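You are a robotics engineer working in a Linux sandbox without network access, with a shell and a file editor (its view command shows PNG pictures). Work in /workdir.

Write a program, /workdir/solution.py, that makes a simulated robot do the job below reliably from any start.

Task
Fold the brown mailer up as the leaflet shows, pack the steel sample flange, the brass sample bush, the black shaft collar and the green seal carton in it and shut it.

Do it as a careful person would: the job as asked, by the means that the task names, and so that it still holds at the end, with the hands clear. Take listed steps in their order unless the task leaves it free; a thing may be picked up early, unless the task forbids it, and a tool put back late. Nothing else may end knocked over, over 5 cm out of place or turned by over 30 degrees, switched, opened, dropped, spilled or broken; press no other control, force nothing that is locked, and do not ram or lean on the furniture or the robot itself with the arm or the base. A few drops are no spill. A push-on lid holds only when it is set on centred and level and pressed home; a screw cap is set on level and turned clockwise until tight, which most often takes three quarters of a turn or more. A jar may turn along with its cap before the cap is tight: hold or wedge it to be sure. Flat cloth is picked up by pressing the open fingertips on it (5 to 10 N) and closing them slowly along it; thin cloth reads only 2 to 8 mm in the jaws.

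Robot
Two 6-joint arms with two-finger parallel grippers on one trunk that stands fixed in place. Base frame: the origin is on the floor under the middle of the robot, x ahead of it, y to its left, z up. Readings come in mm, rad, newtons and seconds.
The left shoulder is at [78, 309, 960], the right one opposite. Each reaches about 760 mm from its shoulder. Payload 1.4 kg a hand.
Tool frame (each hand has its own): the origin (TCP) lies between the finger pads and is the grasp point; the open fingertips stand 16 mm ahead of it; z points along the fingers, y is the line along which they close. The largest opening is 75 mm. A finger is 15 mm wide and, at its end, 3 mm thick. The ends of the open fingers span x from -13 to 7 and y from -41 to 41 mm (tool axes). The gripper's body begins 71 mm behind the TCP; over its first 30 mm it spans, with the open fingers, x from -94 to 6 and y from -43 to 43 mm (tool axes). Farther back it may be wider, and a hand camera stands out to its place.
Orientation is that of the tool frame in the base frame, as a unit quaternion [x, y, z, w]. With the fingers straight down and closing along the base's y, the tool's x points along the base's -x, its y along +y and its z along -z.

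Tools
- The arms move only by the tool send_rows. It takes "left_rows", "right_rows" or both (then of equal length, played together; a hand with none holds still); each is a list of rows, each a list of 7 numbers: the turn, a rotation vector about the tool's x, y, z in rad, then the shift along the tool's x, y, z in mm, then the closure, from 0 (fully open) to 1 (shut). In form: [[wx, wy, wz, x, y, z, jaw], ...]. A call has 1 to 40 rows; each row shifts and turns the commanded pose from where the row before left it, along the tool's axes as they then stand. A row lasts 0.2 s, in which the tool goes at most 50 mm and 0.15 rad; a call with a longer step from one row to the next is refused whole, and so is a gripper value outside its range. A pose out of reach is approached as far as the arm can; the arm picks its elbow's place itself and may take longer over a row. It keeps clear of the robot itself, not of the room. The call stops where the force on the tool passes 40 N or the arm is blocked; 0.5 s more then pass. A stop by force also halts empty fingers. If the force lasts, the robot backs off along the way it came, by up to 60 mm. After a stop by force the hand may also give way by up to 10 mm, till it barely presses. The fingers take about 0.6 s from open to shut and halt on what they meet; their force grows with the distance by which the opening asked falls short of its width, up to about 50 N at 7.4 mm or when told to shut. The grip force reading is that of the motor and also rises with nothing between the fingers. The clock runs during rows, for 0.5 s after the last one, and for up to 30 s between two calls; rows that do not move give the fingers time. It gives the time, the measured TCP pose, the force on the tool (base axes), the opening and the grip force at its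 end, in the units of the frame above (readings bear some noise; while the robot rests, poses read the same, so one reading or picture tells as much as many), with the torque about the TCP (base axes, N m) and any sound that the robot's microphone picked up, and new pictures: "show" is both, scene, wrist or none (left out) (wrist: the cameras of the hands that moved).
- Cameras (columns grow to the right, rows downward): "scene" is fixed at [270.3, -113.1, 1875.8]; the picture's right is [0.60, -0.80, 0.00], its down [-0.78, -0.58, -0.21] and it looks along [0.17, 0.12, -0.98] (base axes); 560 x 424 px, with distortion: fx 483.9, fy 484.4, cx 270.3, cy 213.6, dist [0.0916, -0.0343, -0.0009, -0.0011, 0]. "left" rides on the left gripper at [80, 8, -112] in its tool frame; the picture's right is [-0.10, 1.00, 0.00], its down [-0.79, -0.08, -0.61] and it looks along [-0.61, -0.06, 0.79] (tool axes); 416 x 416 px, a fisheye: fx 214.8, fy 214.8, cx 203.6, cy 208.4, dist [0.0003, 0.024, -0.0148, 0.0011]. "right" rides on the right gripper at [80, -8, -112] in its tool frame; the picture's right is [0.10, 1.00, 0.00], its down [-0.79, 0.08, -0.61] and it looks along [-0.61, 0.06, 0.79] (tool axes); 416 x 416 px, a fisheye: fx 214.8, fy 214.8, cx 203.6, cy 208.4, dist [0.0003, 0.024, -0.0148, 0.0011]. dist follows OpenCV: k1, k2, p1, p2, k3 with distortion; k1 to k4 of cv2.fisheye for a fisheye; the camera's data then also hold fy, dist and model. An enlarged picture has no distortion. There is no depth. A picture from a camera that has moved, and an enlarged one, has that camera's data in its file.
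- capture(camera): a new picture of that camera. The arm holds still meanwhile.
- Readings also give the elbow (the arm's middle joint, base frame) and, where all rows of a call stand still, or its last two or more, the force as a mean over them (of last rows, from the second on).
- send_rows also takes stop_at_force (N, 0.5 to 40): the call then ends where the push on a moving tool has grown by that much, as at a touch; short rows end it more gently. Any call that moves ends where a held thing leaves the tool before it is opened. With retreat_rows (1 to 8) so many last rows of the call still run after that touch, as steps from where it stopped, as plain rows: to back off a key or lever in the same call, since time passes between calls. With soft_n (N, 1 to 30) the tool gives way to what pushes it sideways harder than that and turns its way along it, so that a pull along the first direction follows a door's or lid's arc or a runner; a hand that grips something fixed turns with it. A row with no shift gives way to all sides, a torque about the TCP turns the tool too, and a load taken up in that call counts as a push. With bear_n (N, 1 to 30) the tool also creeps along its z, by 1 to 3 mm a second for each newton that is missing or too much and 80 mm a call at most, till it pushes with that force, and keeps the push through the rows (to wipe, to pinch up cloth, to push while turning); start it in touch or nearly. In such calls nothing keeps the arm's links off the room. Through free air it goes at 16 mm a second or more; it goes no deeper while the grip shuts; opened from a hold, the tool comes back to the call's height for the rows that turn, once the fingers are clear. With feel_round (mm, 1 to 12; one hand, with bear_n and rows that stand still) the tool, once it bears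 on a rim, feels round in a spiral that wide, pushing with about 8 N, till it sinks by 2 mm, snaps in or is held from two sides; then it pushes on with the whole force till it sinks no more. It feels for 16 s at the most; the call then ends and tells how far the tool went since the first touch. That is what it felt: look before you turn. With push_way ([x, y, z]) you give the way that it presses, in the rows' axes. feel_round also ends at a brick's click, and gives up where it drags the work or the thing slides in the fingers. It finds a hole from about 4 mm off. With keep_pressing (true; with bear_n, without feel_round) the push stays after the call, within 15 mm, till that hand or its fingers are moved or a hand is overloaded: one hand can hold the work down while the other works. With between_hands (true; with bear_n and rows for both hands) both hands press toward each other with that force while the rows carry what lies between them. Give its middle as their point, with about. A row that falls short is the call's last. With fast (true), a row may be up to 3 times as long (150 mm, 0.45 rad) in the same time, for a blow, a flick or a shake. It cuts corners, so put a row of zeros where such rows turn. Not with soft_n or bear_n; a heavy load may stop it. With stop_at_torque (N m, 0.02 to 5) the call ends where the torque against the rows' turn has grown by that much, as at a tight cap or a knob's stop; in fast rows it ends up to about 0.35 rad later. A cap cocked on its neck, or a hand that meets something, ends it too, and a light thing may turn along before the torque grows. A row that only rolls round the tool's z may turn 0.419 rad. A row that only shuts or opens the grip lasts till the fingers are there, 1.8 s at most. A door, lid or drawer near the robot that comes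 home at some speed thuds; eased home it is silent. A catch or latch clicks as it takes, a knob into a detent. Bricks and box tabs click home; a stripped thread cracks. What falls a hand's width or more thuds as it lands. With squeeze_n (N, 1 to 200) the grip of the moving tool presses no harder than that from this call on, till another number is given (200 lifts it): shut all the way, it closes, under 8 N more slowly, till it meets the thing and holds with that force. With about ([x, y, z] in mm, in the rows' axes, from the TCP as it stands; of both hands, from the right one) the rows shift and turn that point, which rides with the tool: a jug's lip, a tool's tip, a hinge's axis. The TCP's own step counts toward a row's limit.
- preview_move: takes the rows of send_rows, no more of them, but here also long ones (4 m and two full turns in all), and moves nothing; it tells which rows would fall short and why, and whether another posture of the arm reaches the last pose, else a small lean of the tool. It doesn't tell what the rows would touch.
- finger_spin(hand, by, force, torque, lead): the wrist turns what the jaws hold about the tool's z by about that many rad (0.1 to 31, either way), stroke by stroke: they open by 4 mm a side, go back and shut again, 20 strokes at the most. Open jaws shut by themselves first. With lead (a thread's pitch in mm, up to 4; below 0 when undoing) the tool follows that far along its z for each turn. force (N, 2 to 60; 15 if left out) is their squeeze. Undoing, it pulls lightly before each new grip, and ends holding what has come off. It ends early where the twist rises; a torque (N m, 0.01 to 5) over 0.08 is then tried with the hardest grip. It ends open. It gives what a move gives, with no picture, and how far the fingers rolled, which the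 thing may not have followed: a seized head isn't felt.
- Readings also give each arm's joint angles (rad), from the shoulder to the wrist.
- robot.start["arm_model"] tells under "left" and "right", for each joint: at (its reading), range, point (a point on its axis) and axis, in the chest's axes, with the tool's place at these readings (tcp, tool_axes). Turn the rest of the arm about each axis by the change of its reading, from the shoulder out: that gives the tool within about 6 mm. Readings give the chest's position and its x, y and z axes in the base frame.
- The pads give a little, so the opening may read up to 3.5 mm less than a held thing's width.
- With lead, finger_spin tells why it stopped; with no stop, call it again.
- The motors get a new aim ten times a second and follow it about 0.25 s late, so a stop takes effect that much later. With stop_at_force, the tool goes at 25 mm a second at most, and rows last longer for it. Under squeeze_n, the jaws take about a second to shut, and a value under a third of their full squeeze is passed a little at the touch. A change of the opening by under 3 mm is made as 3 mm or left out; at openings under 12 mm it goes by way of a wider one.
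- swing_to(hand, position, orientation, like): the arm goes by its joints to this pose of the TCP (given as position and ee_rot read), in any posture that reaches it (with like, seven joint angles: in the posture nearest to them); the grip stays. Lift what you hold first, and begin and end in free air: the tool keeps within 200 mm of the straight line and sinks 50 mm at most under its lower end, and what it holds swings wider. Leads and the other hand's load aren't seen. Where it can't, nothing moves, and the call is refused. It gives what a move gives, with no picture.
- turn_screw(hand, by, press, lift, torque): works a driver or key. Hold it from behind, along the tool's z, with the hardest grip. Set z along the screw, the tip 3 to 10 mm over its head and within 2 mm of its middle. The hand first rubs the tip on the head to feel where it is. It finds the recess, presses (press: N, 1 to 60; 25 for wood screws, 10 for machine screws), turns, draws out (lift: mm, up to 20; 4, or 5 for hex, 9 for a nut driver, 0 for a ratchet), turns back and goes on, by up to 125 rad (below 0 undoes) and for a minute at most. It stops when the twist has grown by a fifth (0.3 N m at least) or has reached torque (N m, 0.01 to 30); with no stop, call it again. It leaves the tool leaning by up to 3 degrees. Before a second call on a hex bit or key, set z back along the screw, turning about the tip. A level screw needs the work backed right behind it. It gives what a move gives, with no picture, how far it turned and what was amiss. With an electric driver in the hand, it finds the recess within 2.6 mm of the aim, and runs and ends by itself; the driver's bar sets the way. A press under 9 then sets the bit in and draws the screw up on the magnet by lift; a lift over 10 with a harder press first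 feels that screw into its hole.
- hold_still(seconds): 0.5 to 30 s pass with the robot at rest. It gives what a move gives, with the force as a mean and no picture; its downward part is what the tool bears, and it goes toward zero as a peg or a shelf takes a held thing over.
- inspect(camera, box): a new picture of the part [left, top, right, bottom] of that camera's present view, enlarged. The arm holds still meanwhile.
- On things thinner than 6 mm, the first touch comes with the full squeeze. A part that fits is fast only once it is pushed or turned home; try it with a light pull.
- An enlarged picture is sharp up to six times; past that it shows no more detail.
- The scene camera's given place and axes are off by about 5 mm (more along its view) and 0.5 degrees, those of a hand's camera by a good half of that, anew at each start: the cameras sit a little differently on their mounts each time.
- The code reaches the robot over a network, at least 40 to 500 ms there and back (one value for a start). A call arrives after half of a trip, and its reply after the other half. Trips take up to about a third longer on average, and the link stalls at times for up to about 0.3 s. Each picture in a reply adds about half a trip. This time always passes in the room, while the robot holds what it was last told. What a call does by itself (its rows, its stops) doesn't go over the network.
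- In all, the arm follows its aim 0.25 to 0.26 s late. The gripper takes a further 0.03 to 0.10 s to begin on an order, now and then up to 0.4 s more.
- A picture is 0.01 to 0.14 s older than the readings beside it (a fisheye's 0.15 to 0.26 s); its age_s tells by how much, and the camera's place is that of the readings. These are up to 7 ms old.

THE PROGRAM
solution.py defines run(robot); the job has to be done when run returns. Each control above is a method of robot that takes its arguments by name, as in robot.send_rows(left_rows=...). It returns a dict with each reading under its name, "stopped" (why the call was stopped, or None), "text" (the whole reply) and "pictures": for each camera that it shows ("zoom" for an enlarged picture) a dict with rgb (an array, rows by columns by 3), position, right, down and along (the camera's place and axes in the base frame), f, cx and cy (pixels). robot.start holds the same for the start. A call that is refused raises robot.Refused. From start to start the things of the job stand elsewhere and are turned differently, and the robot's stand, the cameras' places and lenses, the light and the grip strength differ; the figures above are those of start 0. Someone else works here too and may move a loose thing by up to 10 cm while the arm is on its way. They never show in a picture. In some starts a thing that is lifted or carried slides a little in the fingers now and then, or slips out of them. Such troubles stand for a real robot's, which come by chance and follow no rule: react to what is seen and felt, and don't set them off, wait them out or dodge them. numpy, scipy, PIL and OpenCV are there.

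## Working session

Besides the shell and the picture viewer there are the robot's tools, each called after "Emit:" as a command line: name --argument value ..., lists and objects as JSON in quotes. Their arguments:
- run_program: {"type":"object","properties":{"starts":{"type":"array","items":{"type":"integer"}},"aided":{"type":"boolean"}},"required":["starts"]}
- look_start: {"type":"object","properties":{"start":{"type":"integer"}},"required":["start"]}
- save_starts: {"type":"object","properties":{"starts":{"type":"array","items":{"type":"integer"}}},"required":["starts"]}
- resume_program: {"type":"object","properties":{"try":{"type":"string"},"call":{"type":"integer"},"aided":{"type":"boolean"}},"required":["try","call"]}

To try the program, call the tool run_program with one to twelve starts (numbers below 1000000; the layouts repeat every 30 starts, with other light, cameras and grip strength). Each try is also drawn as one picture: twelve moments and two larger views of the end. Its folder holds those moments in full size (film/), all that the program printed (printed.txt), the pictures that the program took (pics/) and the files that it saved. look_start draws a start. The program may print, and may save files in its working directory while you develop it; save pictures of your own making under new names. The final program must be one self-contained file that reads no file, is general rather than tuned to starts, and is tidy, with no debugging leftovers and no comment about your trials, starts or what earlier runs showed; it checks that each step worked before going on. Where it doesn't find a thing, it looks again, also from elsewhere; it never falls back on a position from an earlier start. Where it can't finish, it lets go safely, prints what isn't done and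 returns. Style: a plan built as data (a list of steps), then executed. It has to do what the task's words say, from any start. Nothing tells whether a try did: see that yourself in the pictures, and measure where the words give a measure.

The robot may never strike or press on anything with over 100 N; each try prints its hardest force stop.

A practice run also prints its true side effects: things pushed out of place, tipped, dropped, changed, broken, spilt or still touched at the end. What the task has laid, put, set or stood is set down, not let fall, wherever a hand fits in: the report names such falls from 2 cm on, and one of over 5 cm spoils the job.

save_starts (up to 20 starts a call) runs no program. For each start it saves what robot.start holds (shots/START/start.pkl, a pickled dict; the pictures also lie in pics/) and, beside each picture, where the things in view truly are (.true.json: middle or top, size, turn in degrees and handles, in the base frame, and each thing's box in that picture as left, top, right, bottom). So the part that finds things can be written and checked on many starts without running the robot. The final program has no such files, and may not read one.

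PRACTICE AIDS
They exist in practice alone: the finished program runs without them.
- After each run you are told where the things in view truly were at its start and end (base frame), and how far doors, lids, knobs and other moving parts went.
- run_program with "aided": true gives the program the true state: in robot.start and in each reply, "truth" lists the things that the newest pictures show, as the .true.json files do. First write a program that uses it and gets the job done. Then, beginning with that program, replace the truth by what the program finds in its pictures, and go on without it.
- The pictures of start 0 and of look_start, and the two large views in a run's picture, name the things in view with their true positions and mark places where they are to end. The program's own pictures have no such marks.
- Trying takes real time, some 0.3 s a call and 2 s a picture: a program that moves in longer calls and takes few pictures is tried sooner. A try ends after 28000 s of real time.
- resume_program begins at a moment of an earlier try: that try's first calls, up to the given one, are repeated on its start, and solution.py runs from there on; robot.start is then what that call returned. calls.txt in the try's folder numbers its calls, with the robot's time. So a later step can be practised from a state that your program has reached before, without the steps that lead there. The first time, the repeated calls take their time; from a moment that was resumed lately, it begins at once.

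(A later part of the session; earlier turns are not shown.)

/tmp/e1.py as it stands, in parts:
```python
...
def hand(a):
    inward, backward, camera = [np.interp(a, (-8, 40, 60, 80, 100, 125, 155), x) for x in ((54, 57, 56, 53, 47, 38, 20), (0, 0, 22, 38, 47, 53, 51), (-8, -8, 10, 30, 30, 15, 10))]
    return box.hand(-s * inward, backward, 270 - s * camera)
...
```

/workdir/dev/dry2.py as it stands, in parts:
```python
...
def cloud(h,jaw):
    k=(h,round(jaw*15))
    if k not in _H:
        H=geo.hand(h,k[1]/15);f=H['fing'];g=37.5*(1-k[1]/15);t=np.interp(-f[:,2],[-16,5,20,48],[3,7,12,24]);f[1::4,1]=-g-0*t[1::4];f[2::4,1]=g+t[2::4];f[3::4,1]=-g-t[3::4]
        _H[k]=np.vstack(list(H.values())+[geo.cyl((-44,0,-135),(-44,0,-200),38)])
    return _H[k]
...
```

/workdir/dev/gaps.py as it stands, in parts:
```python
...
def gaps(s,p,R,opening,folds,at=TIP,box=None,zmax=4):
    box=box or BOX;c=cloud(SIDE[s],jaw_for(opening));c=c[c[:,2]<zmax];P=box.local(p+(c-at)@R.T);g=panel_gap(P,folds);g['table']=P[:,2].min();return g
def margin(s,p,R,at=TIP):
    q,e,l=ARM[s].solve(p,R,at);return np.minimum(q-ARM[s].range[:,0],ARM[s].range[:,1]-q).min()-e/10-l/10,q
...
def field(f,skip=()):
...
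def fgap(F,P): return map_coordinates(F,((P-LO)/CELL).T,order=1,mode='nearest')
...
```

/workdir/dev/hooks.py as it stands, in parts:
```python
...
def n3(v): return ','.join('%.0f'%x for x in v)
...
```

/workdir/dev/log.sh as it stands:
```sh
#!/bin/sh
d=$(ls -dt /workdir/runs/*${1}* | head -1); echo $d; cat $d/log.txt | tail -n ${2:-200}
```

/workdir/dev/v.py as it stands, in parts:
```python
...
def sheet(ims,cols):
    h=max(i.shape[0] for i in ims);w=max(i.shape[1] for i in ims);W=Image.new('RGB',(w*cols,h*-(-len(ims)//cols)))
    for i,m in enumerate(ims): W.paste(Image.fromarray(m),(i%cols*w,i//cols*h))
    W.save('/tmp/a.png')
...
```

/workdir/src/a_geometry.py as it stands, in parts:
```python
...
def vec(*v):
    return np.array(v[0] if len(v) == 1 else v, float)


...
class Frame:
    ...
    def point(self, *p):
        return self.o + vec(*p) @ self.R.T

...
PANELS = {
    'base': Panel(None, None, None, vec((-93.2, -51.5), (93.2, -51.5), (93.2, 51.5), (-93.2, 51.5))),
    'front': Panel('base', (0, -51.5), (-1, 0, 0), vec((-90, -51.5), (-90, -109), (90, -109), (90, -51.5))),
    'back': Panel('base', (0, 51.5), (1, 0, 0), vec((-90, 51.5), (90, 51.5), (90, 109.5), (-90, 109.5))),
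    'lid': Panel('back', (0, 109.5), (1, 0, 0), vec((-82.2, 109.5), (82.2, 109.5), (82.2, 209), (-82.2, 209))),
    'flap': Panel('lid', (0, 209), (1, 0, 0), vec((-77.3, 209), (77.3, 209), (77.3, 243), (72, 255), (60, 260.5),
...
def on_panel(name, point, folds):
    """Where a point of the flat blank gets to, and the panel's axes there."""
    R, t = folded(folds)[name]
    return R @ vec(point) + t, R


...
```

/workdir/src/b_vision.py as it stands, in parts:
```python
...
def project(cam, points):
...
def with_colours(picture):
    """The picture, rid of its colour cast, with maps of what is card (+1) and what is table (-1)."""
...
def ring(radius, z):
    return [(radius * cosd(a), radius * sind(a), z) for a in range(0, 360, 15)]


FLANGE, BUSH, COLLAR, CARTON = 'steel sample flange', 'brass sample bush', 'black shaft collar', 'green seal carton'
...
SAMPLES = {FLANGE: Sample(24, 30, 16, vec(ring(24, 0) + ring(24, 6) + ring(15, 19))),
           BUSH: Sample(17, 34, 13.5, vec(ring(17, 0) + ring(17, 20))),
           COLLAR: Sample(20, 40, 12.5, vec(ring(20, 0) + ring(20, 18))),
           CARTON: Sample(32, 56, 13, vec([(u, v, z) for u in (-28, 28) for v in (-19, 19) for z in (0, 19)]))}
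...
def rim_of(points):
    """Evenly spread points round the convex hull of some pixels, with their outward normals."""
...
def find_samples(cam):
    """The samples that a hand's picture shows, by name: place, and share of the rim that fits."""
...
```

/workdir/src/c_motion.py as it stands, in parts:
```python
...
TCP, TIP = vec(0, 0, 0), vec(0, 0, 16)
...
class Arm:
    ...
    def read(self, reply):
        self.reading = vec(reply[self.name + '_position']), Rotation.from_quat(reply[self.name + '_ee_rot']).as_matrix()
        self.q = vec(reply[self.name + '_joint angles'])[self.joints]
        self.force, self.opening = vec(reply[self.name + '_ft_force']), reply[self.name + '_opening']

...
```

Emit:
resume_program --try "057_start5" --call 217 --aided true

```text
start 5: the program ran to its end; ended at 472 s after 42 calls; force stops 0; side effects: sample box front is still touched; picture: runs/058_start5/film.png
truly, at the start (base frame, mm): brown mailer middle [381.0, 29.0, 721.0], turned -103.0 degrees; steel sample flange middle [369.0, 367.0, 729.0], turned -158.0 degrees; brown mailer inside top [385.0, 28.0, 723.0], turned -103.0 degrees; brass sample bush middle [642.0, 194.0, 730.0], turned 106.0 degrees; black shaft collar middle [421.0, -310.0, 729.0], turned -79.0 degrees; green seal carton middle [534.0, -273.0, 729.0], turned -59.0 degrees; brown mailer right wall top middle [345.0, -122.0, 721.0], turned to -0.0 degrees (shut 90.0, open 0.0); brown mailer right inner wall middle [338.0, -153.0, 721.0], turned to -0.0 degrees (shut 90.0, open 0.0); brown mailer right outer wall middle [353.0, -91.0, 721.0], turned to -0.0 degrees (shut 90.0, open 0.0); brown mailer right front ear middle [278.0, -63.0, 721.0], turned to -0.0 degrees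 (shut 90.0, open 0.0); brown mailer right back ear middle [432.0, -99.0, 721.0], turned to 0.0 degrees (shut 90.0, open 0.0); brown mailer front wall middle [302.0, 47.0, 721.0], turned to 0.0 degrees (shut 90.0, open 0.0); brown mailer back wall middle [459.0, 10.0, 721.0], turned to -0.0 degrees (shut 90.0, open 0.0); brown mailer right lid wing middle [513.0, -108.0, 721.0], turned to 0.0 degrees (shut 90.0, open 0.0); brown mailer lid middle [536.0, -8.0, 721.0], turned to -0.0 degrees (shut 90.0, open 0.0); brown mailer left front ear middle [329.0, 156.0, 721.0], turned to -0.0 degrees (shut 90.0, open 0.0)
truly, at the end (base frame, mm): brown mailer middle [409.0, -8.0, 722.0], turned -95.0 degrees; steel sample flange middle [477.0, 453.0, 729.0], turned -168.0 degrees; brown mailer inside top [413.0, -8.0, 723.0], turned -95.0 degrees; brass sample bush middle [562.0, 453.0, 730.0], turned 98.0 degrees; black shaft collar middle [396.0, -458.0, 729.0], turned -69.0 degrees; green seal carton middle [567.0, -454.0, 729.0], turned -61.0 degrees; brown mailer right front ear middle [372.0, -98.0, 750.0], turned to 83.3 degrees (shut 90.0, open 0.0); brown mailer front wall middle [357.0, -4.0, 750.0], turned to 88.6 degrees (shut 90.0, open 0.0); brown mailer left wall top middle [423.0, 146.0, 722.0], turned to -0.1 degrees (shut 90.0, open 0.0); brown mailer left back ear middle [459.0, 96.0, 750.0], turned to 38.3 degrees (shut 90.0, open 0.0); brown mailer left outer wall middle [420.0, 114.0, 722.0], turned to 0.2 degrees (shut 90.0, open 0.0); brown mailer left front ear middle [367.0, 108.0, 749.0], turned to -0.9 degrees (shut 90.0, open 0.0); brown mailer left inner wall middle [425.0, 177.0, 722.0], turned to -0.0 degrees (shut 90.0, open 0.0); brown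 mailer left lid wing middle [480.0, 89.0, 829.0], turned to 0.1 degrees (shut 90.0, open 0.0); brown mailer right outer wall middle [399.0, -130.0, 722.0], turned to 0.4 degrees (shut 90.0, open 0.0); brown mailer right back ear middle [434.0, -105.0, 751.0], turned to 77.5 degrees (shut 90.0, open 0.0)
truly, parts that move: brown mailer right wall top turns from 90 (shut) to 0 (open) degrees: -0 at the start, -0 to 0.1 on the way, 0 at the end; brown mailer right inner wall turns from 90 (shut) to 0 (open) degrees: -0 at the start, -0 to 0.1 on the way, 0 at the end; brown mailer right outer wall turns from 90 (shut) to 0 (open) degrees: -0 at the start, -0 to 1.1 on the way, 0.4 at the end; brown mailer right front ear turns from 90 (shut) to 0 (open) degrees: -0 at the start, -13.9 to 161.5 on the way, 83.3 at the end; brown mailer right back ear turns from 90 (shut) to 0 (open) degrees: 0 at the start, -12.1 to 153.4 on the way, 77.5 at the end; brown mailer front wall turns from 90 (shut) to 0 (open) degrees: 0 at the start, 0 to 143.1 on the way, 88.6 at the end; brown mailer back wall turns from 90 (shut) to 0 (open) degrees: -0 at the start, -0 to 141.9 on the way, 91.9 at the end; brown mailer right lid wing turns from 90 (shut) to 0 (open) degrees: 0 at the start, 0 to 0.5 on the way, 0.4 at the end
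```

```bash
cd /workdir; sh dev/log.sh 058 9; ls runs/058*/pics | grep png | tr '\n' ' '; python3 - <<'E'
exec(open('/workdir/dev/v.py').read())
f=sorted(glob.glob('/workdir/runs/058*/pics/*.png'))
z=[x for x in f if 'zoom' in x or 'inspect' in x][1:6];r=[x for x in f if 'right' in x][-6:-1];l=[x for x in f if 'left' in x][-6:-1]
sheet([np.array(Image.open(x).convert('RGB').resize((400,400))) for x in z+r+l],5)
E
```

```text
/workdir/runs/058_start5
c228 R 54,-50,34 e1,3,-1 F2,1,16 op2
   look c230 err 0,1,0.4 fw 88(88)
c231 L -172,85,64 e-1,3,0 F1,-2,0
c236 L -117,77,10 e-1,-2,-3 F0,3,-1
c240 L -116,48,25 e0,0,0 F-1,4,-2 fw=92 lbe=23 @404,0,-91,4
c244 L -104,43,34 e-1,6,3 F-2,2,-2 lbe=49
c248 L -95,51,35 e-12,14,3 F-6,1,1 fw=88 lbe=64 @404,0,-91,0
c252 L -108,73,28 e-42,25,5 F-12,-1,4 bw=92 lbe=45 lw=4 @410,-9,-96,0
c256 L -126,24,54 e0,-0,-0 F0,1,-3 lbe=38 lw=0
255_left.png 260_right.png 261_left.png 268_right.png 269_left.png 271_scene.png 272_zoom.png 273_right.png 274_left.png 276_zoom.png 277_right.png 278_left.png 280_zoom.png 281_right.png 282_left.png 284_zoom.png 285_right.png 286_left.png 288_zoom.png 289_right.png 290_left.png 292_zoom.png 293_right.png 294_left.png 296_zoom.png 297_right.png 298_left.png 
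```

View /tmp/a.png

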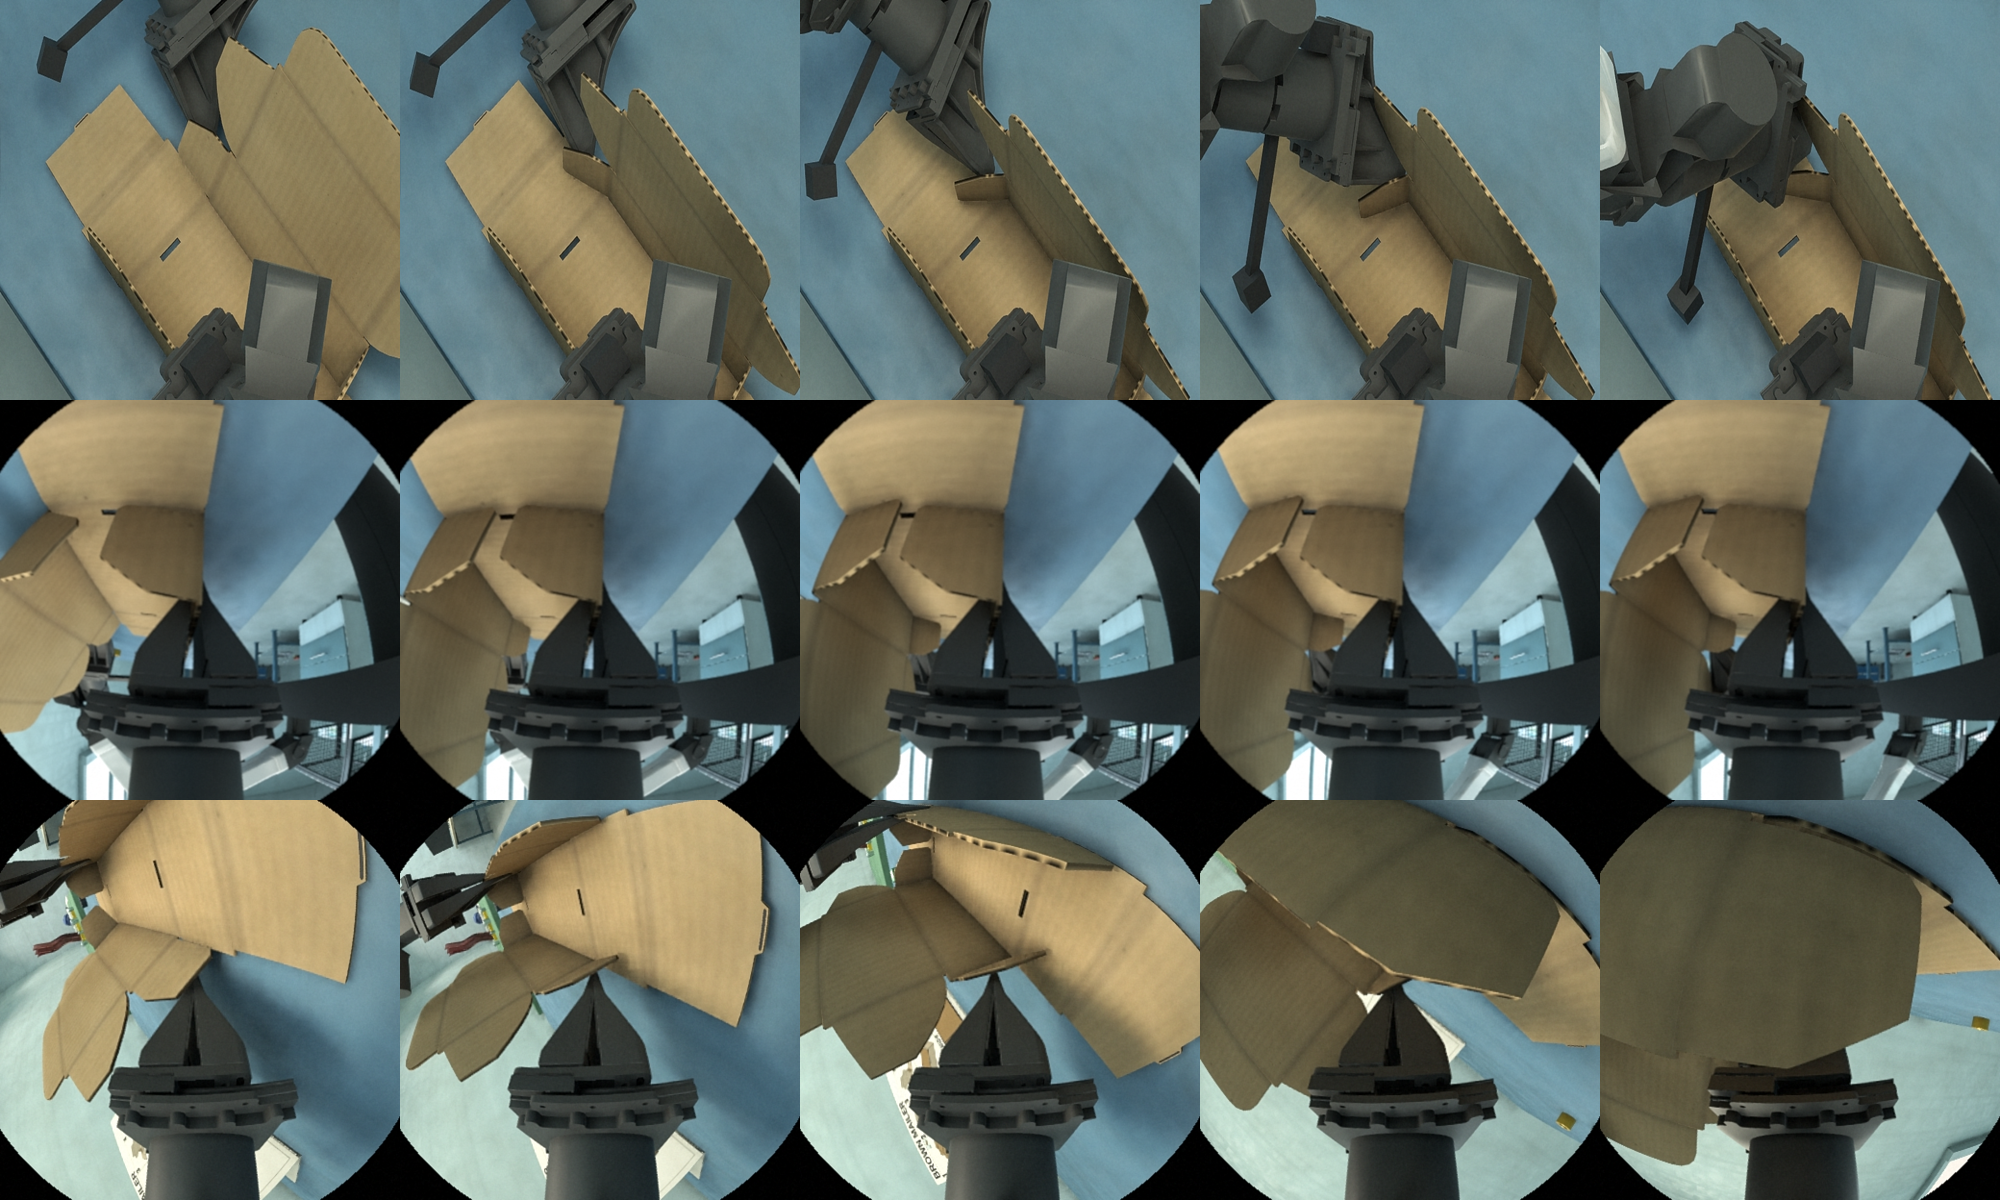

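```bash
cd /workdir; cat > /tmp/e2.py <<'E'
exec(open('/workdir/dev/gaps.py').read())
import itertools
s=1;box=BOX;name='right back ear'
c=cloud('right',1.);c=c[c[:,2]<4];c=c[::2]-TIP
A=[0,15,30,45,60,75,90,110,130,155]
I=np.arange(15,70,5);B=np.arange(-20,66,6);C=np.arange(-50,71,10)
grid=list(itertools.product(I,B,C));Rs=vec([box.hand(-i,b,270-k) for i,b,k in grid]);P=np.einsum('ij,gkj,pk->gpi',box.R.T@np.eye(3),Rs.transpose(0,2,1),c)
out=[]
for a in A:
    w=np.interp(a,(0,15,40,80,116,153),(84,94,94,88,76,64));r=np.interp(a,(50,100),(33,29));h=np.interp(a,(60,100,150),(17,20,16))
    tip=on_panel(name,(90+r,51.5+h,-3.5),{name:a,'back':w})[0]
    Q=(P+tip).reshape(-1,3);g=99
    for dw in(-5,5):
        f={'front':88,'back':w+dw,name:a,'lid':1}
        F=field(f,skip=[n for n in PANELS if n not in('lid','right wing','flap')]);F[:,:,:30]=99
        occ=fgap(F,Q);occ[(Q[:,0]>195)|(Q[:,2]<40)]=99
        g=np.minimum(g,occ.reshape(len(grid),-1).min(1))
    F=field({'front':88,'back':w,name:a},skip=[name,'lid','right wing','flap','left wing']);o=fgap(F,Q);o=np.where(Q[:,0]>195,Q[:,2]-3,o).reshape(len(grid),-1).min(1)
    F=field({'front':88,'back':w,name:a},skip=[n for n in PANELS if n!=name]);e=fgap(F,Q);e[Q[:,0]>195]=99;e=e.reshape(len(grid),-1).min(1)
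    j=np.full(len(grid),-1.)
    for k in np.where((g>8)&(o>5)&(e>.5))[0]:
        i,b,cc=grid[k];j[k]=min(margin(1,box.point(tip),Rs[k])[0],margin(-1,box.point(tip*(-1,1,1)),box.hand(i,b,270+cc))[0])
    out.append((a,tip,g,o,e,j));ok=np.where(j>.3)[0];k=ok[np.argsort(-g[ok])[:6]]
    print(a,n3(tip),len(ok),[(tuple(map(int,grid[x])),'%.0f'%g[x]) for x in k],flush=True)
pickle.dump((grid,out),open('/tmp/e2.pkl','wb'))
E
time python3 /tmp/e2.py
```

```text
0 123,58,18 28 [((35, -20, 60), '26'), ((35, -14, 70), '26'), ((35, -20, 70), '25'), ((35, -8, 70), '24'), ((35, -14, 60), '23'), ((35, -20, 50), '23')]
15 123,47,18 117 [((60, -20, -10), '29'), ((60, -14, -10), '28'), ((60, -20, -20), '27'), ((65, -14, -40), '27'), ((60, -14, -20), '27'), ((35, -20, 70), '26')]
30 121,38,18 122 [((60, 4, 0), '26'), ((60, 16, 10), '26'), ((60, -2, 0), '26'), ((60, 10, 0), '26'), ((60, -20, -10), '25'), ((60, -14, -10), '25')]
45 117,31,17 106 [((60, 34, 20), '28'), ((60, 34, 10), '25'), ((60, 28, 10), '25'), ((60, 22, 10), '25'), ((60, 16, 10), '24'), ((60, 4, 0), '23')]
60 110,26,18 74 [((60, 46, 20), '28'), ((55, 46, 30), '27'), ((60, 40, 20), '26'), ((60, 34, 20), '25'), ((55, 40, 30), '24'), ((60, 46, 10), '24')]
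75 103,23,20 89 [((60, 52, 30), '30'), ((60, 46, 30), '28'), ((55, 52, 30), '27'), ((60, 52, 20), '26'), ((45, 46, 50), '26'), ((50, 46, 40), '25')]
90 95,24,23 117 [((50, 52, 40), '28'), ((60, 52, 30), '28'), ((50, 46, 50), '28'), ((45, 52, 40), '26'), ((45, 46, 50), '26'), ((55, 46, 40), '25')]
110 85,27,26 135 [((35, 58, 0), '33'), ((40, 58, 0), '32'), ((15, 52, 0), '30'), ((15, 52, 10), '29'), ((15, 52, -10), '29'), ((20, 52, 0), '29')]
130 75,33,26 178 [((15, 58, 0), '35'), ((20, 58, 0), '35'), ((25, 58, 0), '35'), ((35, 58, -10), '34'), ((30, 58, 0), '34'), ((35, 58, 0), '34')]
155 66,43,23 221 [((25, 58, -10), '32'), ((15, 58, 0), '32'), ((20, 58, 0), '32'), ((25, 58, 0), '32'), ((30, 52, -30), '32'), ((30, 58, 0), '32')]
real	0m44.127s
user	0m37.430s
sys	0m6.879s
```

```bash
cd /workdir; for s in 0 27; do echo "### $s"; sed -n '/ 12 raise/,/ 13 stand/p' runs/057_start$s/log.txt | cut -c1-150 | grep -v "op24\|op30\|op29"; done; echo; sed -n '/ 9 fold the right/,/ 10 fold/p' runs/057_start0/log.txt | cut -c1-130 | head -10
```

```text
### 0
== c259 t496 12 raise the right side
c263 lo=40 lbe=77
   look c265 err 0,2,0.6 fw 85(85) rbe 86(48)
c269 L -52,-51,37 e1,1,1 F-2,-1,1 op2 fw=88 @405,-6,-89,0
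c270 L -53,-53,34 e0,-0,-1 F-0,1,15 op2
   look c272 err -1,-0,0.4 fw 89(88) rbe 85(48)
c273 R 250,-16,59 e-0,-1,-1 F0,-1,-0
c274 L -57,-52,42 e1,1,1 F2,3,0 op2 R 240,-16,15 e0,-1,-1 F1,-0,1 @404,-5,-90,9
c275 R 194,-15,8 e-0,-0,-1 F1,2,-0
c276 L -54,-54,34 e-2,-1,-1 F-2,-1,13 op2 ro=10 rt=6 ri=5 @404,-2,-89,0
c277 R 157,-15,77 e-1,0,-0 F1,1,-1 rbe=62 ro=45 rt=9 ri=8
c278 R 85,-14,100 e-1,1,-1 F1,1,-0 rbe=89 ro=89 rfe=89
c279 R 234,-15,71 e-1,0,1 F-1,-2,1 ro=38 rt=1 ri=1
c280 R 235,-15,131 e-0,-0,1 F-1,-1,-1 rfe=84
   look c283 err -1,1,0.4 bw 62(64) rbe 80(89) ro 37(38)
== c283 t533 13 roll and lock the right side
   look c289 err 0,1,-0.0 bw 63(64) rbe 80(89)
c290 L -124,116,148 e-2,1,0 F-0,-3,0 op50
c291 L -71,102,100 e-1,-1,-3 F0,4,-1 op50
c292 L -68,99,103 e2,-4,-1 F-1,1,2 op2 lid=15 @409,-5,-90,3
c293 L -72,57,105 e-2,0,-10 F1,3,10 op2 lo=34 bw=86 lid=1 @404,-3,-90,0
   look c295 err -2,0,0.9 bw 85(86) lid 2(1) rbe 80(89) ro 22(38)
c296 R 225,-16,123 e0,-0,-2 F-0,-0,1
c297 R 174,-16,61 e-1,-0,-1 F1,0,2 rbe=50 ro=9
c298 R 131,-17,94 e-3,-1,5 F1,-1,-1
c299 R 75,-20,96 e-5,-4,-1 F0,-0,0
c300 R 63,-18,81 e1,-2,-2 F0,-0,1
c301 R 52,-18,57 e-3,-2,-1 F1,0,2 op70
c302 R 57,-22,43 e-1,-6,-4 F0,0,1 op62
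c303 R 58,-23,42 e0,-7,-5 F1,-0,-0 op45
c304 R 101,-26,13 e5,-8,-5 F1,0,-1 op32
c306 R 90,-13,20 e0,0,-0 F-2,2,-1 op8 rfe=88
c307 R 90,-12,21 e0,1,1 F2,-0,1 op8
c308 R 92,-13,20 e2,-1,-1 F0,1,-1 op2
c309 R 87,-22,17 e-3,-10,-4 F5,-3,11 op3 fw=85 rfe=93 @398,1,-93,0
c310 R 86,-20,16 e-1,2,-0 F-1,2,0 op3
c311 R 85,-31,7 e-1,-8,-10 F-2,3,7 op3 fw=93 lw=4 @394,3,-95,0
c312 R 83,-27,8 e-2,4,2 F1,0,3 op3
c313 R 85,-34,0 e0,-4,-7 F1,1,24 op3
c314 R 82,-27,5 e-3,7,5 F1,0,5 op3
c315 R 87,-37,-4 e2,-2,-4 F0,2,24 op3
c316 R 83,-28,4 e-5,8,7 F-2,1,5 op2
TROUBLE Trouble('the tab has not clicked')
== c316 t588 13 stand clear
### 27
== c266 t501 12 raise the right side
c270 lo=40 lbe=79
   look c272 err -1,1,-0.5 fw 86(85) rbe 85(48)
c276 L -53,-52,34 e-0,0,-1 F-1,-1,-0 op2 @398,23,-91,0
c277 L -53,-54,33 e-0,-1,-3 F-3,-3,13 op2
   look c279 err -1,-0,-0.2 fw 88(88) rbe 85(48)
c280 R 249,-17,58 e-1,-2,-2 F-0,0,1 fw=88
c281 L -61,-52,41 e-2,0,-0 F2,2,-2 op2 R 240,-15,16 e0,-0,-0 F0,-2,1 @397,25,-92,9
c282 R 194,-16,10 e0,-1,1 F1,2,-0
c283 L -55,-56,33 e-1,-4,-3 F-4,-2,14 op2 ro=10 rt=6 ri=5 @395,26,-91,0
c284 R 158,-16,78 e-0,-1,0 F2,1,-1 rbe=61 ro=44 rt=10 ri=8 rfe=84
c285 R 84,-16,101 e-2,-1,-0 F1,-2,1 rbe=89 ro=89 rfe=89
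c286 R 234,-16,72 e-1,-1,2 F-1,-1,0 bw=64 ro=38 rt=1 ri=1
c287 R 235,-14,131 e-0,1,1 F-1,-1,-2 rfe=83
c288 R 115,-16,183 e-2,4,3 F0,1,0
   look c290 err -1,-0,-0.0 bw 63(64) rbe 80(89) ro 38(38)
== c290 t539 13 roll and lock the right side
c294 R 117,-14,185 e-3,4,5 F-1,1,0 rbe=57
   look c296 err -0,1,-0.4 bw 63(64) rbe 79(57)
c297 L -124,114,148 e-1,-1,-0 F1,-3,-0 op50
c298 L -70,103,101 e-0,-0,-3 F-0,3,-0 op50
c299 L -69,101,106 e1,-2,3 F-0,1,1 op2 bw=68 lid=11 lw=-3 @408,23,-92,2
c300 L -72,58,107 e-2,2,-9 F1,3,10 op2 bw=92 lid=-3 lbe=87 @403,26,-92,1
   look c302 err -2,-1,-0.2 bw 91(92) lid -3(-3) rbe 79(57) ro 25(38)
c303 R 225,-18,126 e0,-2,1 F0,1,0
c304 R 177,-19,60 e2,-3,-2 F1,-0,0 ro=3
c305 R 131,-16,94 e-3,0,4 F1,-1,-1 rbe=49
c306 R 76,-22,95 e-4,-6,-1 F1,-0,0
c307 R 64,-21,78 e2,-5,-5 F0,1,0
c308 R 52,-23,57 e-2,-7,-1 F0,-1,1 op70
c309 R 58,-26,42 e-0,-10,-5 F-1,0,1 op62
c310 R 59,-24,42 e1,-8,-5 F-1,0,-2 op45 rfe=83
c311 R 103,-29,11 e7,-10,-7 F0,1,1 op32 rfe=80 fw=82
c313 R 89,-16,19 e-1,-3,-1 F-2,1,-3 op8 rfe=89
c314 R 92,-16,20 e2,-3,-0 F2,-2,1 op7 rfe=86
c315 R 94,-14,20 e2,2,1 F-3,4,-1 op2 fw=78 @404,25,-90,1
c316 R 87,-27,16 e-5,-11,-3 F4,-1,11 op3 rfe=93 fw=83 lw=2 @396,30,-95,0
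c317 R 85,-26,16 e-2,1,-0 F-1,1,1 op3
c318 R 86,-34,7 e-1,-7,-10 F-2,4,8 op3 fw=93 @393,31,-97,0
c319 R 83,-31,9 e-2,3,2 F0,0,4 op3
c320 R 91,-37,4 e5,-3,-3 F2,3,25 op3
c321 R 84,-30,11 e-7,7,7 F-1,1,0 op3 fw=88 @394,30,-96,1
c322 R 89,-37,5 e-2,-0,1 F0,3,25 op3 fw=91 @392,31,-97,0
c323 R 86,-32,9 e-3,5,3 F-3,4,0 op2 @390,30,-96,0
TROUBLE Trouble('the tab has not clicked')
== c323 t593 13 stand clear

== c192 t383 9 fold the right ears in
c193 L -52,-53,33 e1,-0,-2 F1,-1,12 op2
   look c195 err -2,0,0.6 fw 88(88)
c196 R 171,82,70 e-0,3,1 F-0,-0,0
c197 R 117,73,17 e0,-2,-3 F0,3,-1
c198 R 116,45,25 e-1,2,1 F1,4,-1 bw=96 rbe=26
c199 R 105,47,36 e2,17,9 F2,5,0 @397,-5,-90,2
c200 R 95,51,38 e13,21,10 F5,2,-1 bw=93 rbe=66 @399,-2,-89,0
c201 R 86,69,38 e20,26,16 F6,-1,0 bw=71 rbe=98 @401,1,-87,0
c202 R 127,17,50 e1,-1,-0 F-1,2,-2 bw=84 rbe=48
```

```bash
cd /workdir; sed -n '/ 6 fold the front/,/ 8 turn/p' runs/057_start18/log.txt | cut -c1-150; for s in 0 5 11 24 27; do echo "## $s"; sed -n '/ 6 fold the front/,/ 8 turn/p' runs/057_start$s/log.txt | grep -o "\bfw=[-0-9]*\|\bbw=[-0-9]*\|lid=[-0-9]*\|look.*" | tr '\n' ' '; echo; done
```

```text
== c155 t287 6 fold the front wall up
c156 L 27,32,82 e2,-0,-1 F-2,1,1
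c157 L 24,32,14 e-1,0,0 F-2,0,2
c158 L 20,33,-4 e-5,1,-7 F0,1,17
c159 R 24,-114,71 e-1,2,1 F-2,-1,1
c160 R 24,-115,16 e-1,1,2 F-2,-1,2
c161 R 24,-115,-0 e-1,1,-0 F-2,0,4
c162 R 24,-105,1 e0,1,1 F-2,-12,1 L 21,31,-3 e-4,-1,-6 F-1,6,17
c163 R 23,-22,45 e-1,52,-5 F0,0,-0 L 20,32,-3 e-5,0,-6 F-0,4,16 fw=5 @417,-31,-5,0
c164 R 24,-68,53 e0,-1,-2 F2,2,-1 L 20,35,-4 e-5,3,-7 F-0,1,17
c165 R 25,-152,60 e-0,-2,-0 F2,-1,-1
c166 R 27,-127,13 e2,1,1 F-2,-0,1
c167 R 26,-108,1 e1,-5,-3 F1,-2,-1
c168 R 26,-83,37 e1,-2,4 F1,-5,-2 L 21,35,-3 e-4,3,-6 F0,6,20 bw=3 fw=44 @418,-30,-4,3
c169 R 25,-60,30 e0,-12,-14 F-1,-9,-2 L 21,35,-2 e-4,3,-5 F-0,5,20 bw=8 @418,-29,-4,8
c170 R 22,-48,2 e-3,-30,-27 F-1,-13,5 L 21,36,-3 e-4,4,-6 F1,3,17 bw=0 fw=67 @417,-28,-5,0
c171 R 20,-50,-2 e-2,-2,-4 F0,-4,16 L 22,37,50 e1,1,3 F-1,-0,-2 fw=34 @418,-2,-4,1
c172 L 11,201,89 e1,1,-1 F0,-1,-2
   look c174 err 0,-35,0.7 fw 124(34) rfe -5(0) lfe 9(0)
TROUBLE Trouble('the front panel stands at 124 degrees only')
== c174 t322 6 stand clear
c175 R 22,-39,10 e1,8,12 F-1,-1,5 op22 @418,23,-3,1
c176 R 10,-97,60 e-0,4,1 F3,0,-2 op22
c177 L 20,205,89 e1,1,-1 F-2,-0,1 op22
c179 R 9,-97,131 e-1,3,1 F1,0,-1 op22
   look c182 err 2,-2,-0.2 fw 79(32) lfe 11(0)
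== c182 t334 6 fold the front wall up
c183 L 22,31,81 e-3,-1,-2 F-0,-1,0
c184 L 26,32,17 e1,0,3 F0,0,2
c185 L 25,35,-4 e-0,3,-7 F1,-1,16
c186 R 25,-150,60 e0,0,-0 F0,-0,2
c187 R 25,-129,11 e0,-1,-1 F-1,-2,0
c188 R 26,-104,4 e1,-1,0 F-1,-2,1
c189 R 26,-76,39 e1,5,5 F4,-1,-5 L 24,33,-3 e-1,1,-6 F0,1,17 fw=54
c190 R 25,-51,42 e-0,-2,-3 F-1,-4,0 L 23,33,-4 e-2,1,-7 F-0,-1,15 fw=90
c191 R 21,-26,27 e-4,-7,-3 F-2,-6,6 L 24,33,-4 e-1,1,-7 F1,1,15 fw=136
c192 R 17,-27,19 e-4,-1,-8 F2,-2,10 L 24,35,50 e0,2,4 F1,0,-1 rfe=-8 lfe=-8 fw=140
c193 L 12,202,90 e2,2,0 F-1,0,-2
   look c195 err -0,1,-0.2 fw 140(140) rfe -9(-8) lfe -8(-8)
== c195 t358 7 fold the back wall up
c196 L 12,268,71 e2,0,1 F0,1,-1
c197 L 11,270,15 e1,2,1 F-0,0,1
c198 L 8,269,-2 e-2,1,-2 F-1,1,5
c199 L 8,258,-1 e-0,-1,1 F2,6,-0 R 19,-30,20 e-4,-1,-7 F2,-4,9
c200 L 8,239,80 e1,-1,-1 F2,6,-0 R 19,-30,20 e-4,-1,-7 F1,-5,9 bw=12 lid=14 fl=5
c201 L 9,204,122 e1,-10,-4 F1,4,-0 R 19,-30,19 e-4,-1,-7 F1,-4,9 lid=36
c202 L 11,273,134 e2,-1,1 F2,-2,-0 bw=-0 lid=9 fl=0
c203 L 12,300,70 e2,0,0 F-1,-1,2
   look c205 err -1,0,-0.3 bw -0(-0) lid 10(9) fl -0(0)
c206 L 11,300,70 e1,-0,-0 F-2,-2,0
c207 L 13,228,10 e3,2,-1 F1,2,-2 lid=17
c208 L 14,150,145 e4,0,-3 F1,2,-1 R 19,-31,18 e-4,-2,-9 F0,-2,10 bw=32 lid=34 fl=3
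c209 R 19,-31,18 e-4,-2,-9 F2,-2,9 bw=92 lid=31
c210 L 12,129,24 e2,-1,-2 F-0,1,3 bw=41 lid=15
c211 L 12,65,43 e2,-5,2 F2,5,-3 R 20,-31,18 e-4,-2,-9 F2,-3,10 bw=75
c212 L 11,41,43 e1,-2,-1 F1,4,1 R 19,-32,18 e-4,-2,-9 F2,-3,9 bw=106
c213 L 11,21,30 e1,2,0 F-1,6,6 R 19,-32,17 e-4,-3,-10 F-1,-3,9 bw=135 lid=1 fl=-0
c214 L 9,19,24 e-1,3,-3 F0,5,13 lbe=-5 rbe=-5 bw=139 lid=-6
c216 L 9,185,84 e-0,-0,-1 F-0,-0,-2 lbe=-12 rbe=-1 bw=83 lid=-1
c217 R 19,-185,85 e1,0,-0 F-0,1,-2 rfe=-1 lbe=-1 lfe=-1 bw=80 fw=84 @415,41,-4,0
c218 L -22,135,186 e6,-3,6 F1,-0,0
   look c220 err 0,-1,-0.0 fw 88(84) bw 81(80) lid -2(-1)
== c220 t420 8 turn the mailer
## 0
fw=48 fw=20 fw=48 fw=96 fw=136 fw=140 look c157 err 1,0,0.3 fw 141(140) rfe -10(-8) lfe -9(-8) bw=12 lid=14 lid=35 bw=-0 lid=9 look c167 err -2,-1,0.4 bw -1(-0) lid 9(9) fl -0(0) lid=16 bw=33 lid=33 bw=91 bw=40 lid=14 bw=76 bw=105 bw=133 lid=1 lid=-2 bw=140 lid=-9 bw=84 lid=-1 fw=84 look c183 err 1,-1,0.0 fw 95(84) bw 83(82) lid -3(-1) 
## 5
fw=11 fw=55 fw=100 fw=135 fw=140 look c161 err 1,1,-0.1 fw 140(140) rfe -9(-7) lfe -7(-7) bw=12 lid=14 lid=36 bw=-0 lid=9 look c171 err -0,-1,0.0 bw -0(-0) lid 9(9) fl 0(0) fw=142 lid=16 bw=32 lid=34 bw=90 bw=40 lid=16 bw=78 lid=13 bw=101 bw=130 lid=2 bw=134 lid=-4 bw=139 lid=-11 bw=83 lid=-1 fw=85 look c187 err 0,-0,0.3 fw 92(85) bw 82(82) lid -2(-1) 
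## 11
fw=11 fw=52 fw=98 fw=136 fw=140 look c158 err -2,-0,0.4 fw 141(140) rfe -9(-7) lfe -8(-7) bw=12 lid=14 lid=36 bw=-0 look c168 err -4,-2,0.2 bw -0(-0) lid 10(36) fl 0(0) lid=9 lid=17 fw=142 bw=32 lid=36 bw=89 bw=40 lid=16 bw=76 bw=108 bw=133 lid=-5 lid=-9 bw=140 lid=-14 bw=84 lid=-1 fw=85 look c184 err -1,-1,0.2 fw 90(85) bw 84(82) lid -5(-1) 
## 24
fw=41 fw=16 fw=44 bw=3 fw=86 fw=136 bw=0 fw=139 look c144 err -0,1,-0.1 fw 140(139) rfe -9(-6) lfe -8(-6) bw=12 lid=14 lid=36 bw=-0 lid=9 look c154 err -1,-0,-0.0 bw -0(-0) lid 10(9) fl 0(0) lid=16 bw=30 lid=36 bw=89 bw=39 lid=16 bw=75 bw=104 bw=131 lid=4 bw=134 lid=-0 bw=139 lid=-8 bw=84 lid=-1 fw=84 look c170 err 1,1,0.1 fw 93(84) bw 83(82) lid -4(-1) 
## 27
fw=45 fw=19 fw=52 fw=99 fw=136 fw=139 look c164 err -0,-1,-0.2 fw 140(140) rfe -8(-7) lfe -7(-7) bw=12 lid=14 lid=36 bw=-0 lid=9 look c174 err -3,-1,0.1 bw -1(-0) lid 10(9) fl 0(0) lid=17 bw=32 lid=36 fw=142 bw=90 bw=39 lid=16 bw=79 bw=105 bw=133 lid=-2 lid=-5 bw=140 lid=-12 bw=84 lid=-1 fw=85 look c190 err 2,-0,0.2 fw 92(85) bw 82(82) lid -2(-1) 
```

```bash
cd /workdir; cat dev/ts.py; grep -n "^6[0-9] \|^7[0-9] \|^8[0-7] " runs/057_start11/calls.txt | tr '\n' ';'; ls runs/057_start11/pics | grep png | sed -n 20,45p | tr '\n' ' '; grep -h -A1 "R 2[0-9],-10[0-9],-\?[01] " runs/057_start{0,24,27,5,11}/log.txt | cut -c1-100 | grep fw=
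```

```text
# find_samples on start pictures (nominal cameras) and on given runs
exec(open('/workdir/dev/v.py').read())
def load(f):
    j=json.load(open(f[:-4]+'.json'));j['rgb']=np.array(Image.open(f).convert('RGB'));return j
if len(sys.argv)>1:
    for f in sorted(glob.glob('/workdir/runs/%s*/pics/*t.png'%sys.argv[1])):
        r=find_samples(with_colours(load(f)));print(f.split('/')[-1][:5],*['%s %s,%.0f %.2f;'%(k.split()[-1],n3(v[0].o[:2]),v[0].yaw,v[1]) for k,v in r.items()])
else:
    hit=miss=0;sc=[]
    for s in range(30):
        st,tr=start(s);T={}
        for c in ('scene','left','right'): T.update({x['name']:x for x in json.load(open(f'/workdir/shots/{s}/pics/000_{c}.true.json'))['things'] if x['name'] in SAMPLES})
        for c in ('left','right'):
            cam=with_colours(st['pictures'][c]);r=find_samples(cam)
            for n in SAMPLES:
                x=T.get(n);px=x and project(cam,x['centre']);vis=x and norm(vec(x['centre'])-cam['position'])<460 and px[1]<170 and norm(px-208)<200 and px[1]>15
                if n in r and (not x or norm(r[n][0].o[:2]-x['centre'][:2])>60): print(s,c,'FALSE',n,n3(r[n][0].o),round(r[n][1],2),x and x['centre'])
                elif n in r: hit+=1;sc.append(r[n][1]);n==CARTON and abs(wrap(2*(r[n][0].yaw-x['yaw']))/2)>12 and print(s,c,'yaw',r[n][0].yaw,x['yaw'])
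                elif vis: miss+=1;print(s,c,'miss',n,n3(px))
    print(hit,miss,np.percentile(sc,[0,10,50])*100)
60:60 108.1 s send_rows;61:61 108.2 s capture;62:62 111.9 s send_rows;63:63 112.0 s capture;64:64 114.2 s send_rows;65:65 114.3 s capture;66:66 117.0 s send_rows;67:67 117.2 s capture;68:68 119.3 s send_rows;69:69 119.5 s capture;70:70 122.1 s send_rows;71:71 122.2 s capture;72:72 124.5 s send_rows;73:73 124.6 s capture;74:74 127.2 s send_rows;75:75 127.4 s capture;76:76 129.6 s send_rows;77:77 129.7 s capture;78:78 130.7 s send_rows;79:79 135.1 s send_rows;80:80 139.4 s send_rows;81:81 143.8 s send_rows;82:82 143.9 s capture;83:83 145.2 s send_rows;84:84 145.3 s capture;85:85 148.9 s send_rows;86:86 149.1 s capture;87:87 150.2 s send_rows;044_left.png 047_left.png 049_scene.png 052_right.png 055_right.png 057_right.png 074_left.png 076_left.png 079_left.png 081_left.png 083_left.png 086_left.png 088_left.png 090_left.png 093_left.png 095_left.png 102_left.png 104_left.png 106_left.png 122_left.png 124_left.png 127_left.png 140_right.png 141_left.png 149_right.png 150_left.png c146 R 23,-86,42 e-1,-10,-8 F2,-10,4 L 24,33,-2 e-1,1,-5 F1,4,16 fw=48
c133 R 23,-89,37 e0,-14,-11 F-2,-13,3 L 23,33,-1 e-2,1,-4 F0,5,16 fw=41
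c153 R 21,-87,40 e-2,-11,-9 F-0,-12,5 L 21,31,-1 e-4,-1,-4 F-0,5,17 fw=45 @415,-24,1,0
c150 R 16,-22,41 e-7,53,-7 F-2,-1,1 L 22,32,-1 e-3,-0,-4 F-1,7,18 fw=11 @420,-48,0,0
c147 R 24,-22,43 e-3,53,-6 F-3,-2,0 L 20,31,-1 e-5,-1,-4 F-1,6,19 fw=11
```

```bash
cd /workdir; python3 - <<'E'
exec(open('/workdir/dev/v.py').read())
def load(f):
    j=json.load(open(f[:-4]+'.json'));j['rgb']=np.array(Image.open(f).convert('RGB'));return j
ims=[]
for n in ('074','076','079','081','102','104','106'):
    cam=with_colours(load(f'/workdir/runs/057_start11/pics/{n}_left.png'));r=find_samples(cam);print(n,*['%s %s,%.0f %.2f;'%(k.split()[-1],n3(v[0].o[:2]),v[0].yaw,v[1]) for k,v in r.items()])
    if n in('079','081','106'): ims.append(cv2.resize(cam['rgb'],None,fx=1.3,fy=1.3))
sheet(ims,3)
E
```

```text
074 flange 540,317,0 0.92; bush 489,214,0 1.00;
076 flange 540,317,0 0.85; bush 489,213,0 1.00;
079 bush 489,212,0 1.00; flange 543,314,0 0.92;
081 flange 540,321,0 0.85; bush 489,217,0 1.00;
102 flange 546,320,0 1.00; bush 490,217,0 1.00;
104 flange 545,319,0 0.98; bush 490,217,0 1.00;
106 bush 489,213,0 1.00; flange 544,314,0 0.71;
```

View /tmp/a.png

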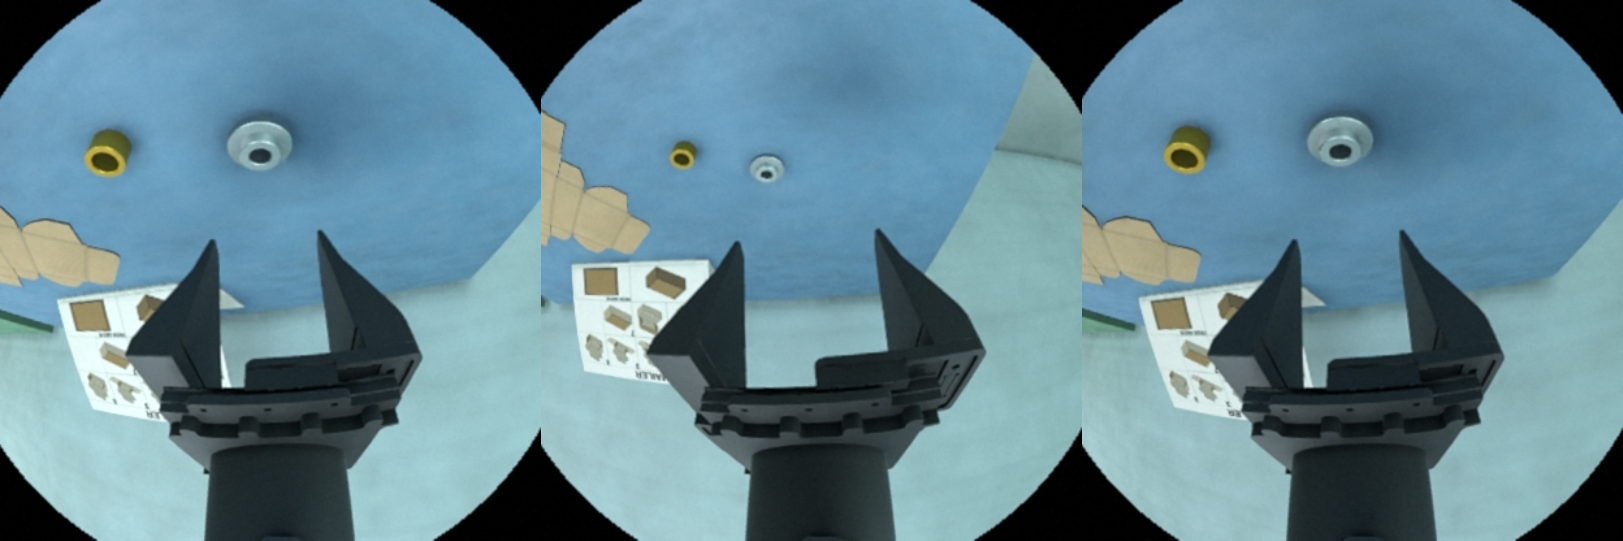

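```bash
cd /workdir; cat > /tmp/f1.py <<'E'
exec(open('/workdir/dev/v.py').read())
def load(f):
    j=json.load(open(f[:-4]+'.json'));j['rgb']=np.array(Image.open(f).convert('RGB'));return j
ims=[];_f=fit_sample;log=[]
def fit_sample(cam,name,place,blob):
    r=_f(cam,name,place,blob);log.append((name,blob,r));return r
for n in ('079','083','088','093','106'):
    cam=with_colours(load(f'/workdir/runs/057_start11/pics/{n}_left.png'));log.clear();r=find_samples(cam)
    im=cv2.resize(cam['rgb'],None,fx=4,fy=4,interpolation=cv2.INTER_CUBIC)
    for name,blob,(pl,sc) in log:
        if name!=FLANGE: continue
        print(n,name,n3(pl.o),round(sc,2),len(blob))
        for b in blob: cv2.circle(im,tuple(int(x*4+2) for x in b),1,(255,255,0),-1)
        for b in rim_of(project(cam,pl.point(SAMPLES[name].shape)))[0]: cv2.circle(im,tuple(int(x*4+2) for x in b),1,(255,0,0),-1)
    ims.append(im[300:600,640:960])
sheet(ims,5)
E
python3 /tmp/f1.py
```

```text
079 steel sample flange 543,314,720 0.92 122
083 steel sample flange 544,314,720 0.67 122
088 steel sample flange 544,313,720 0.73 123
093 steel sample flange 544,313,720 0.71 121
106 steel sample flange 544,314,720 0.71 123
```

View /tmp/a.png

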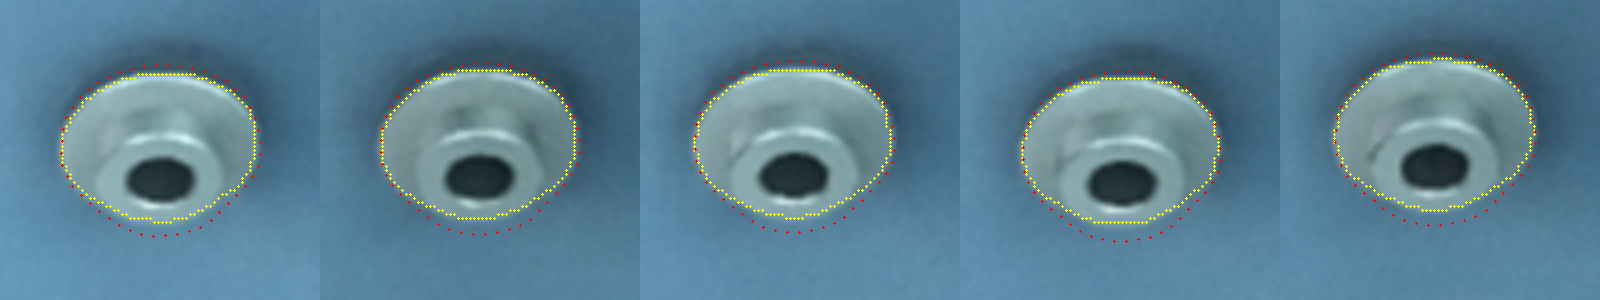

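```bash
cd /workdir; cat > /tmp/f2.py <<'E'
exec(open('/workdir/dev/v.py').read())
def load(f):
    j=json.load(open(f[:-4]+'.json'));j['rgb']=np.array(Image.open(f).convert('RGB'));return j
_f=fit_sample;log=[]
def fit_sample(cam,name,place,blob):
    r=_f(cam,name,place,blob);log.append((name,blob,place,r));return r
ims=[]
for run in sorted(glob.glob('/workdir/runs/057*'))+glob.glob('/workdir/runs/052*'):
  k=0
  for f in sorted(glob.glob(run+'/pics/*left.png'))[8:]:
    cam=load(f)
    if not 130<cam['position'][2]-720<220 or cam['position'][1]<150 or k>1: continue
    cam=with_colours(cam);log.clear();SAMPLES[FLANGE]=SAMPLES[FLANGE]._replace(shape=vec(ring(24,0)+ring(24,6)+ring(15,19)));r=find_samples(cam)
    for name,blob,p0,(pl,sc) in list(log):
        if name!=FLANGE or len(blob)<90 or sc<.5: continue
        o=[];k+=1
        for sh in (ring(24,0)+ring(24,6)+ring(15,19),ring(24,3)+ring(24,6)+ring(15,19),ring(24,5.5)+ring(15,18.5),ring(24,5)+ring(14,19)):
            SAMPLES[FLANGE]=SAMPLES[FLANGE]._replace(shape=vec(sh));p,s=_f(cam,name,p0,blob);o.append('%s %.2f'%(n3(p.o[:2]-pl.o[:2]),s))
        print(run[-7:],f[-12:-9],*o,sep=' | ');c=project(cam,pl.point(0,0,8)).astype(int)
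        ims.append(cv2.resize(cam['rgb'][c[1]-35:c[1]+35,c[0]-35:c[0]+35],None,fx=3.5,fy=3.5,interpolation=cv2.INTER_CUBIC))
sheet(ims,7)
E
python3 /tmp/f2.py
```

```text
_start0 | 086 | 0,0 0.69 | -2,0 0.85 | -3,0 0.90 | -2,0 0.90
_start0 | 107 | 0,0 0.65 | -2,0 0.88 | -3,0 0.96 | -2,0 0.92
start11 | 079 | 0,0 0.92 | -2,0 0.83 | -3,1 0.88 | -3,1 0.88
start11 | 083 | 0,0 0.67 | -2,0 0.75 | -3,1 0.85 | -3,1 0.90
start18 | 074 | 0,0 0.92 | 0,1 0.94 | 0,1 0.92 | 0,0 0.98
start18 | 098 | 0,0 0.94 | 0,1 1.00 | 0,1 0.96 | 0,0 1.00
start24 | 088 | 0,0 0.65 | -1,0 0.77 | -3,0 0.90 | -2,0 0.94
start27 | 099 | 0,0 0.85 | -1,1 0.96 | -1,2 0.96 | -1,1 0.94
start27 | 119 | 0,0 0.85 | -1,1 0.92 | -1,2 0.94 | -1,1 0.94
_start5 | 095 | 0,0 0.65 | -3,-0 0.85 | -3,0 0.92 | -3,0 0.94
_start5 | 115 | 0,0 0.88 | -1,0 0.92 | -2,0 0.94 | -1,0 0.96
```

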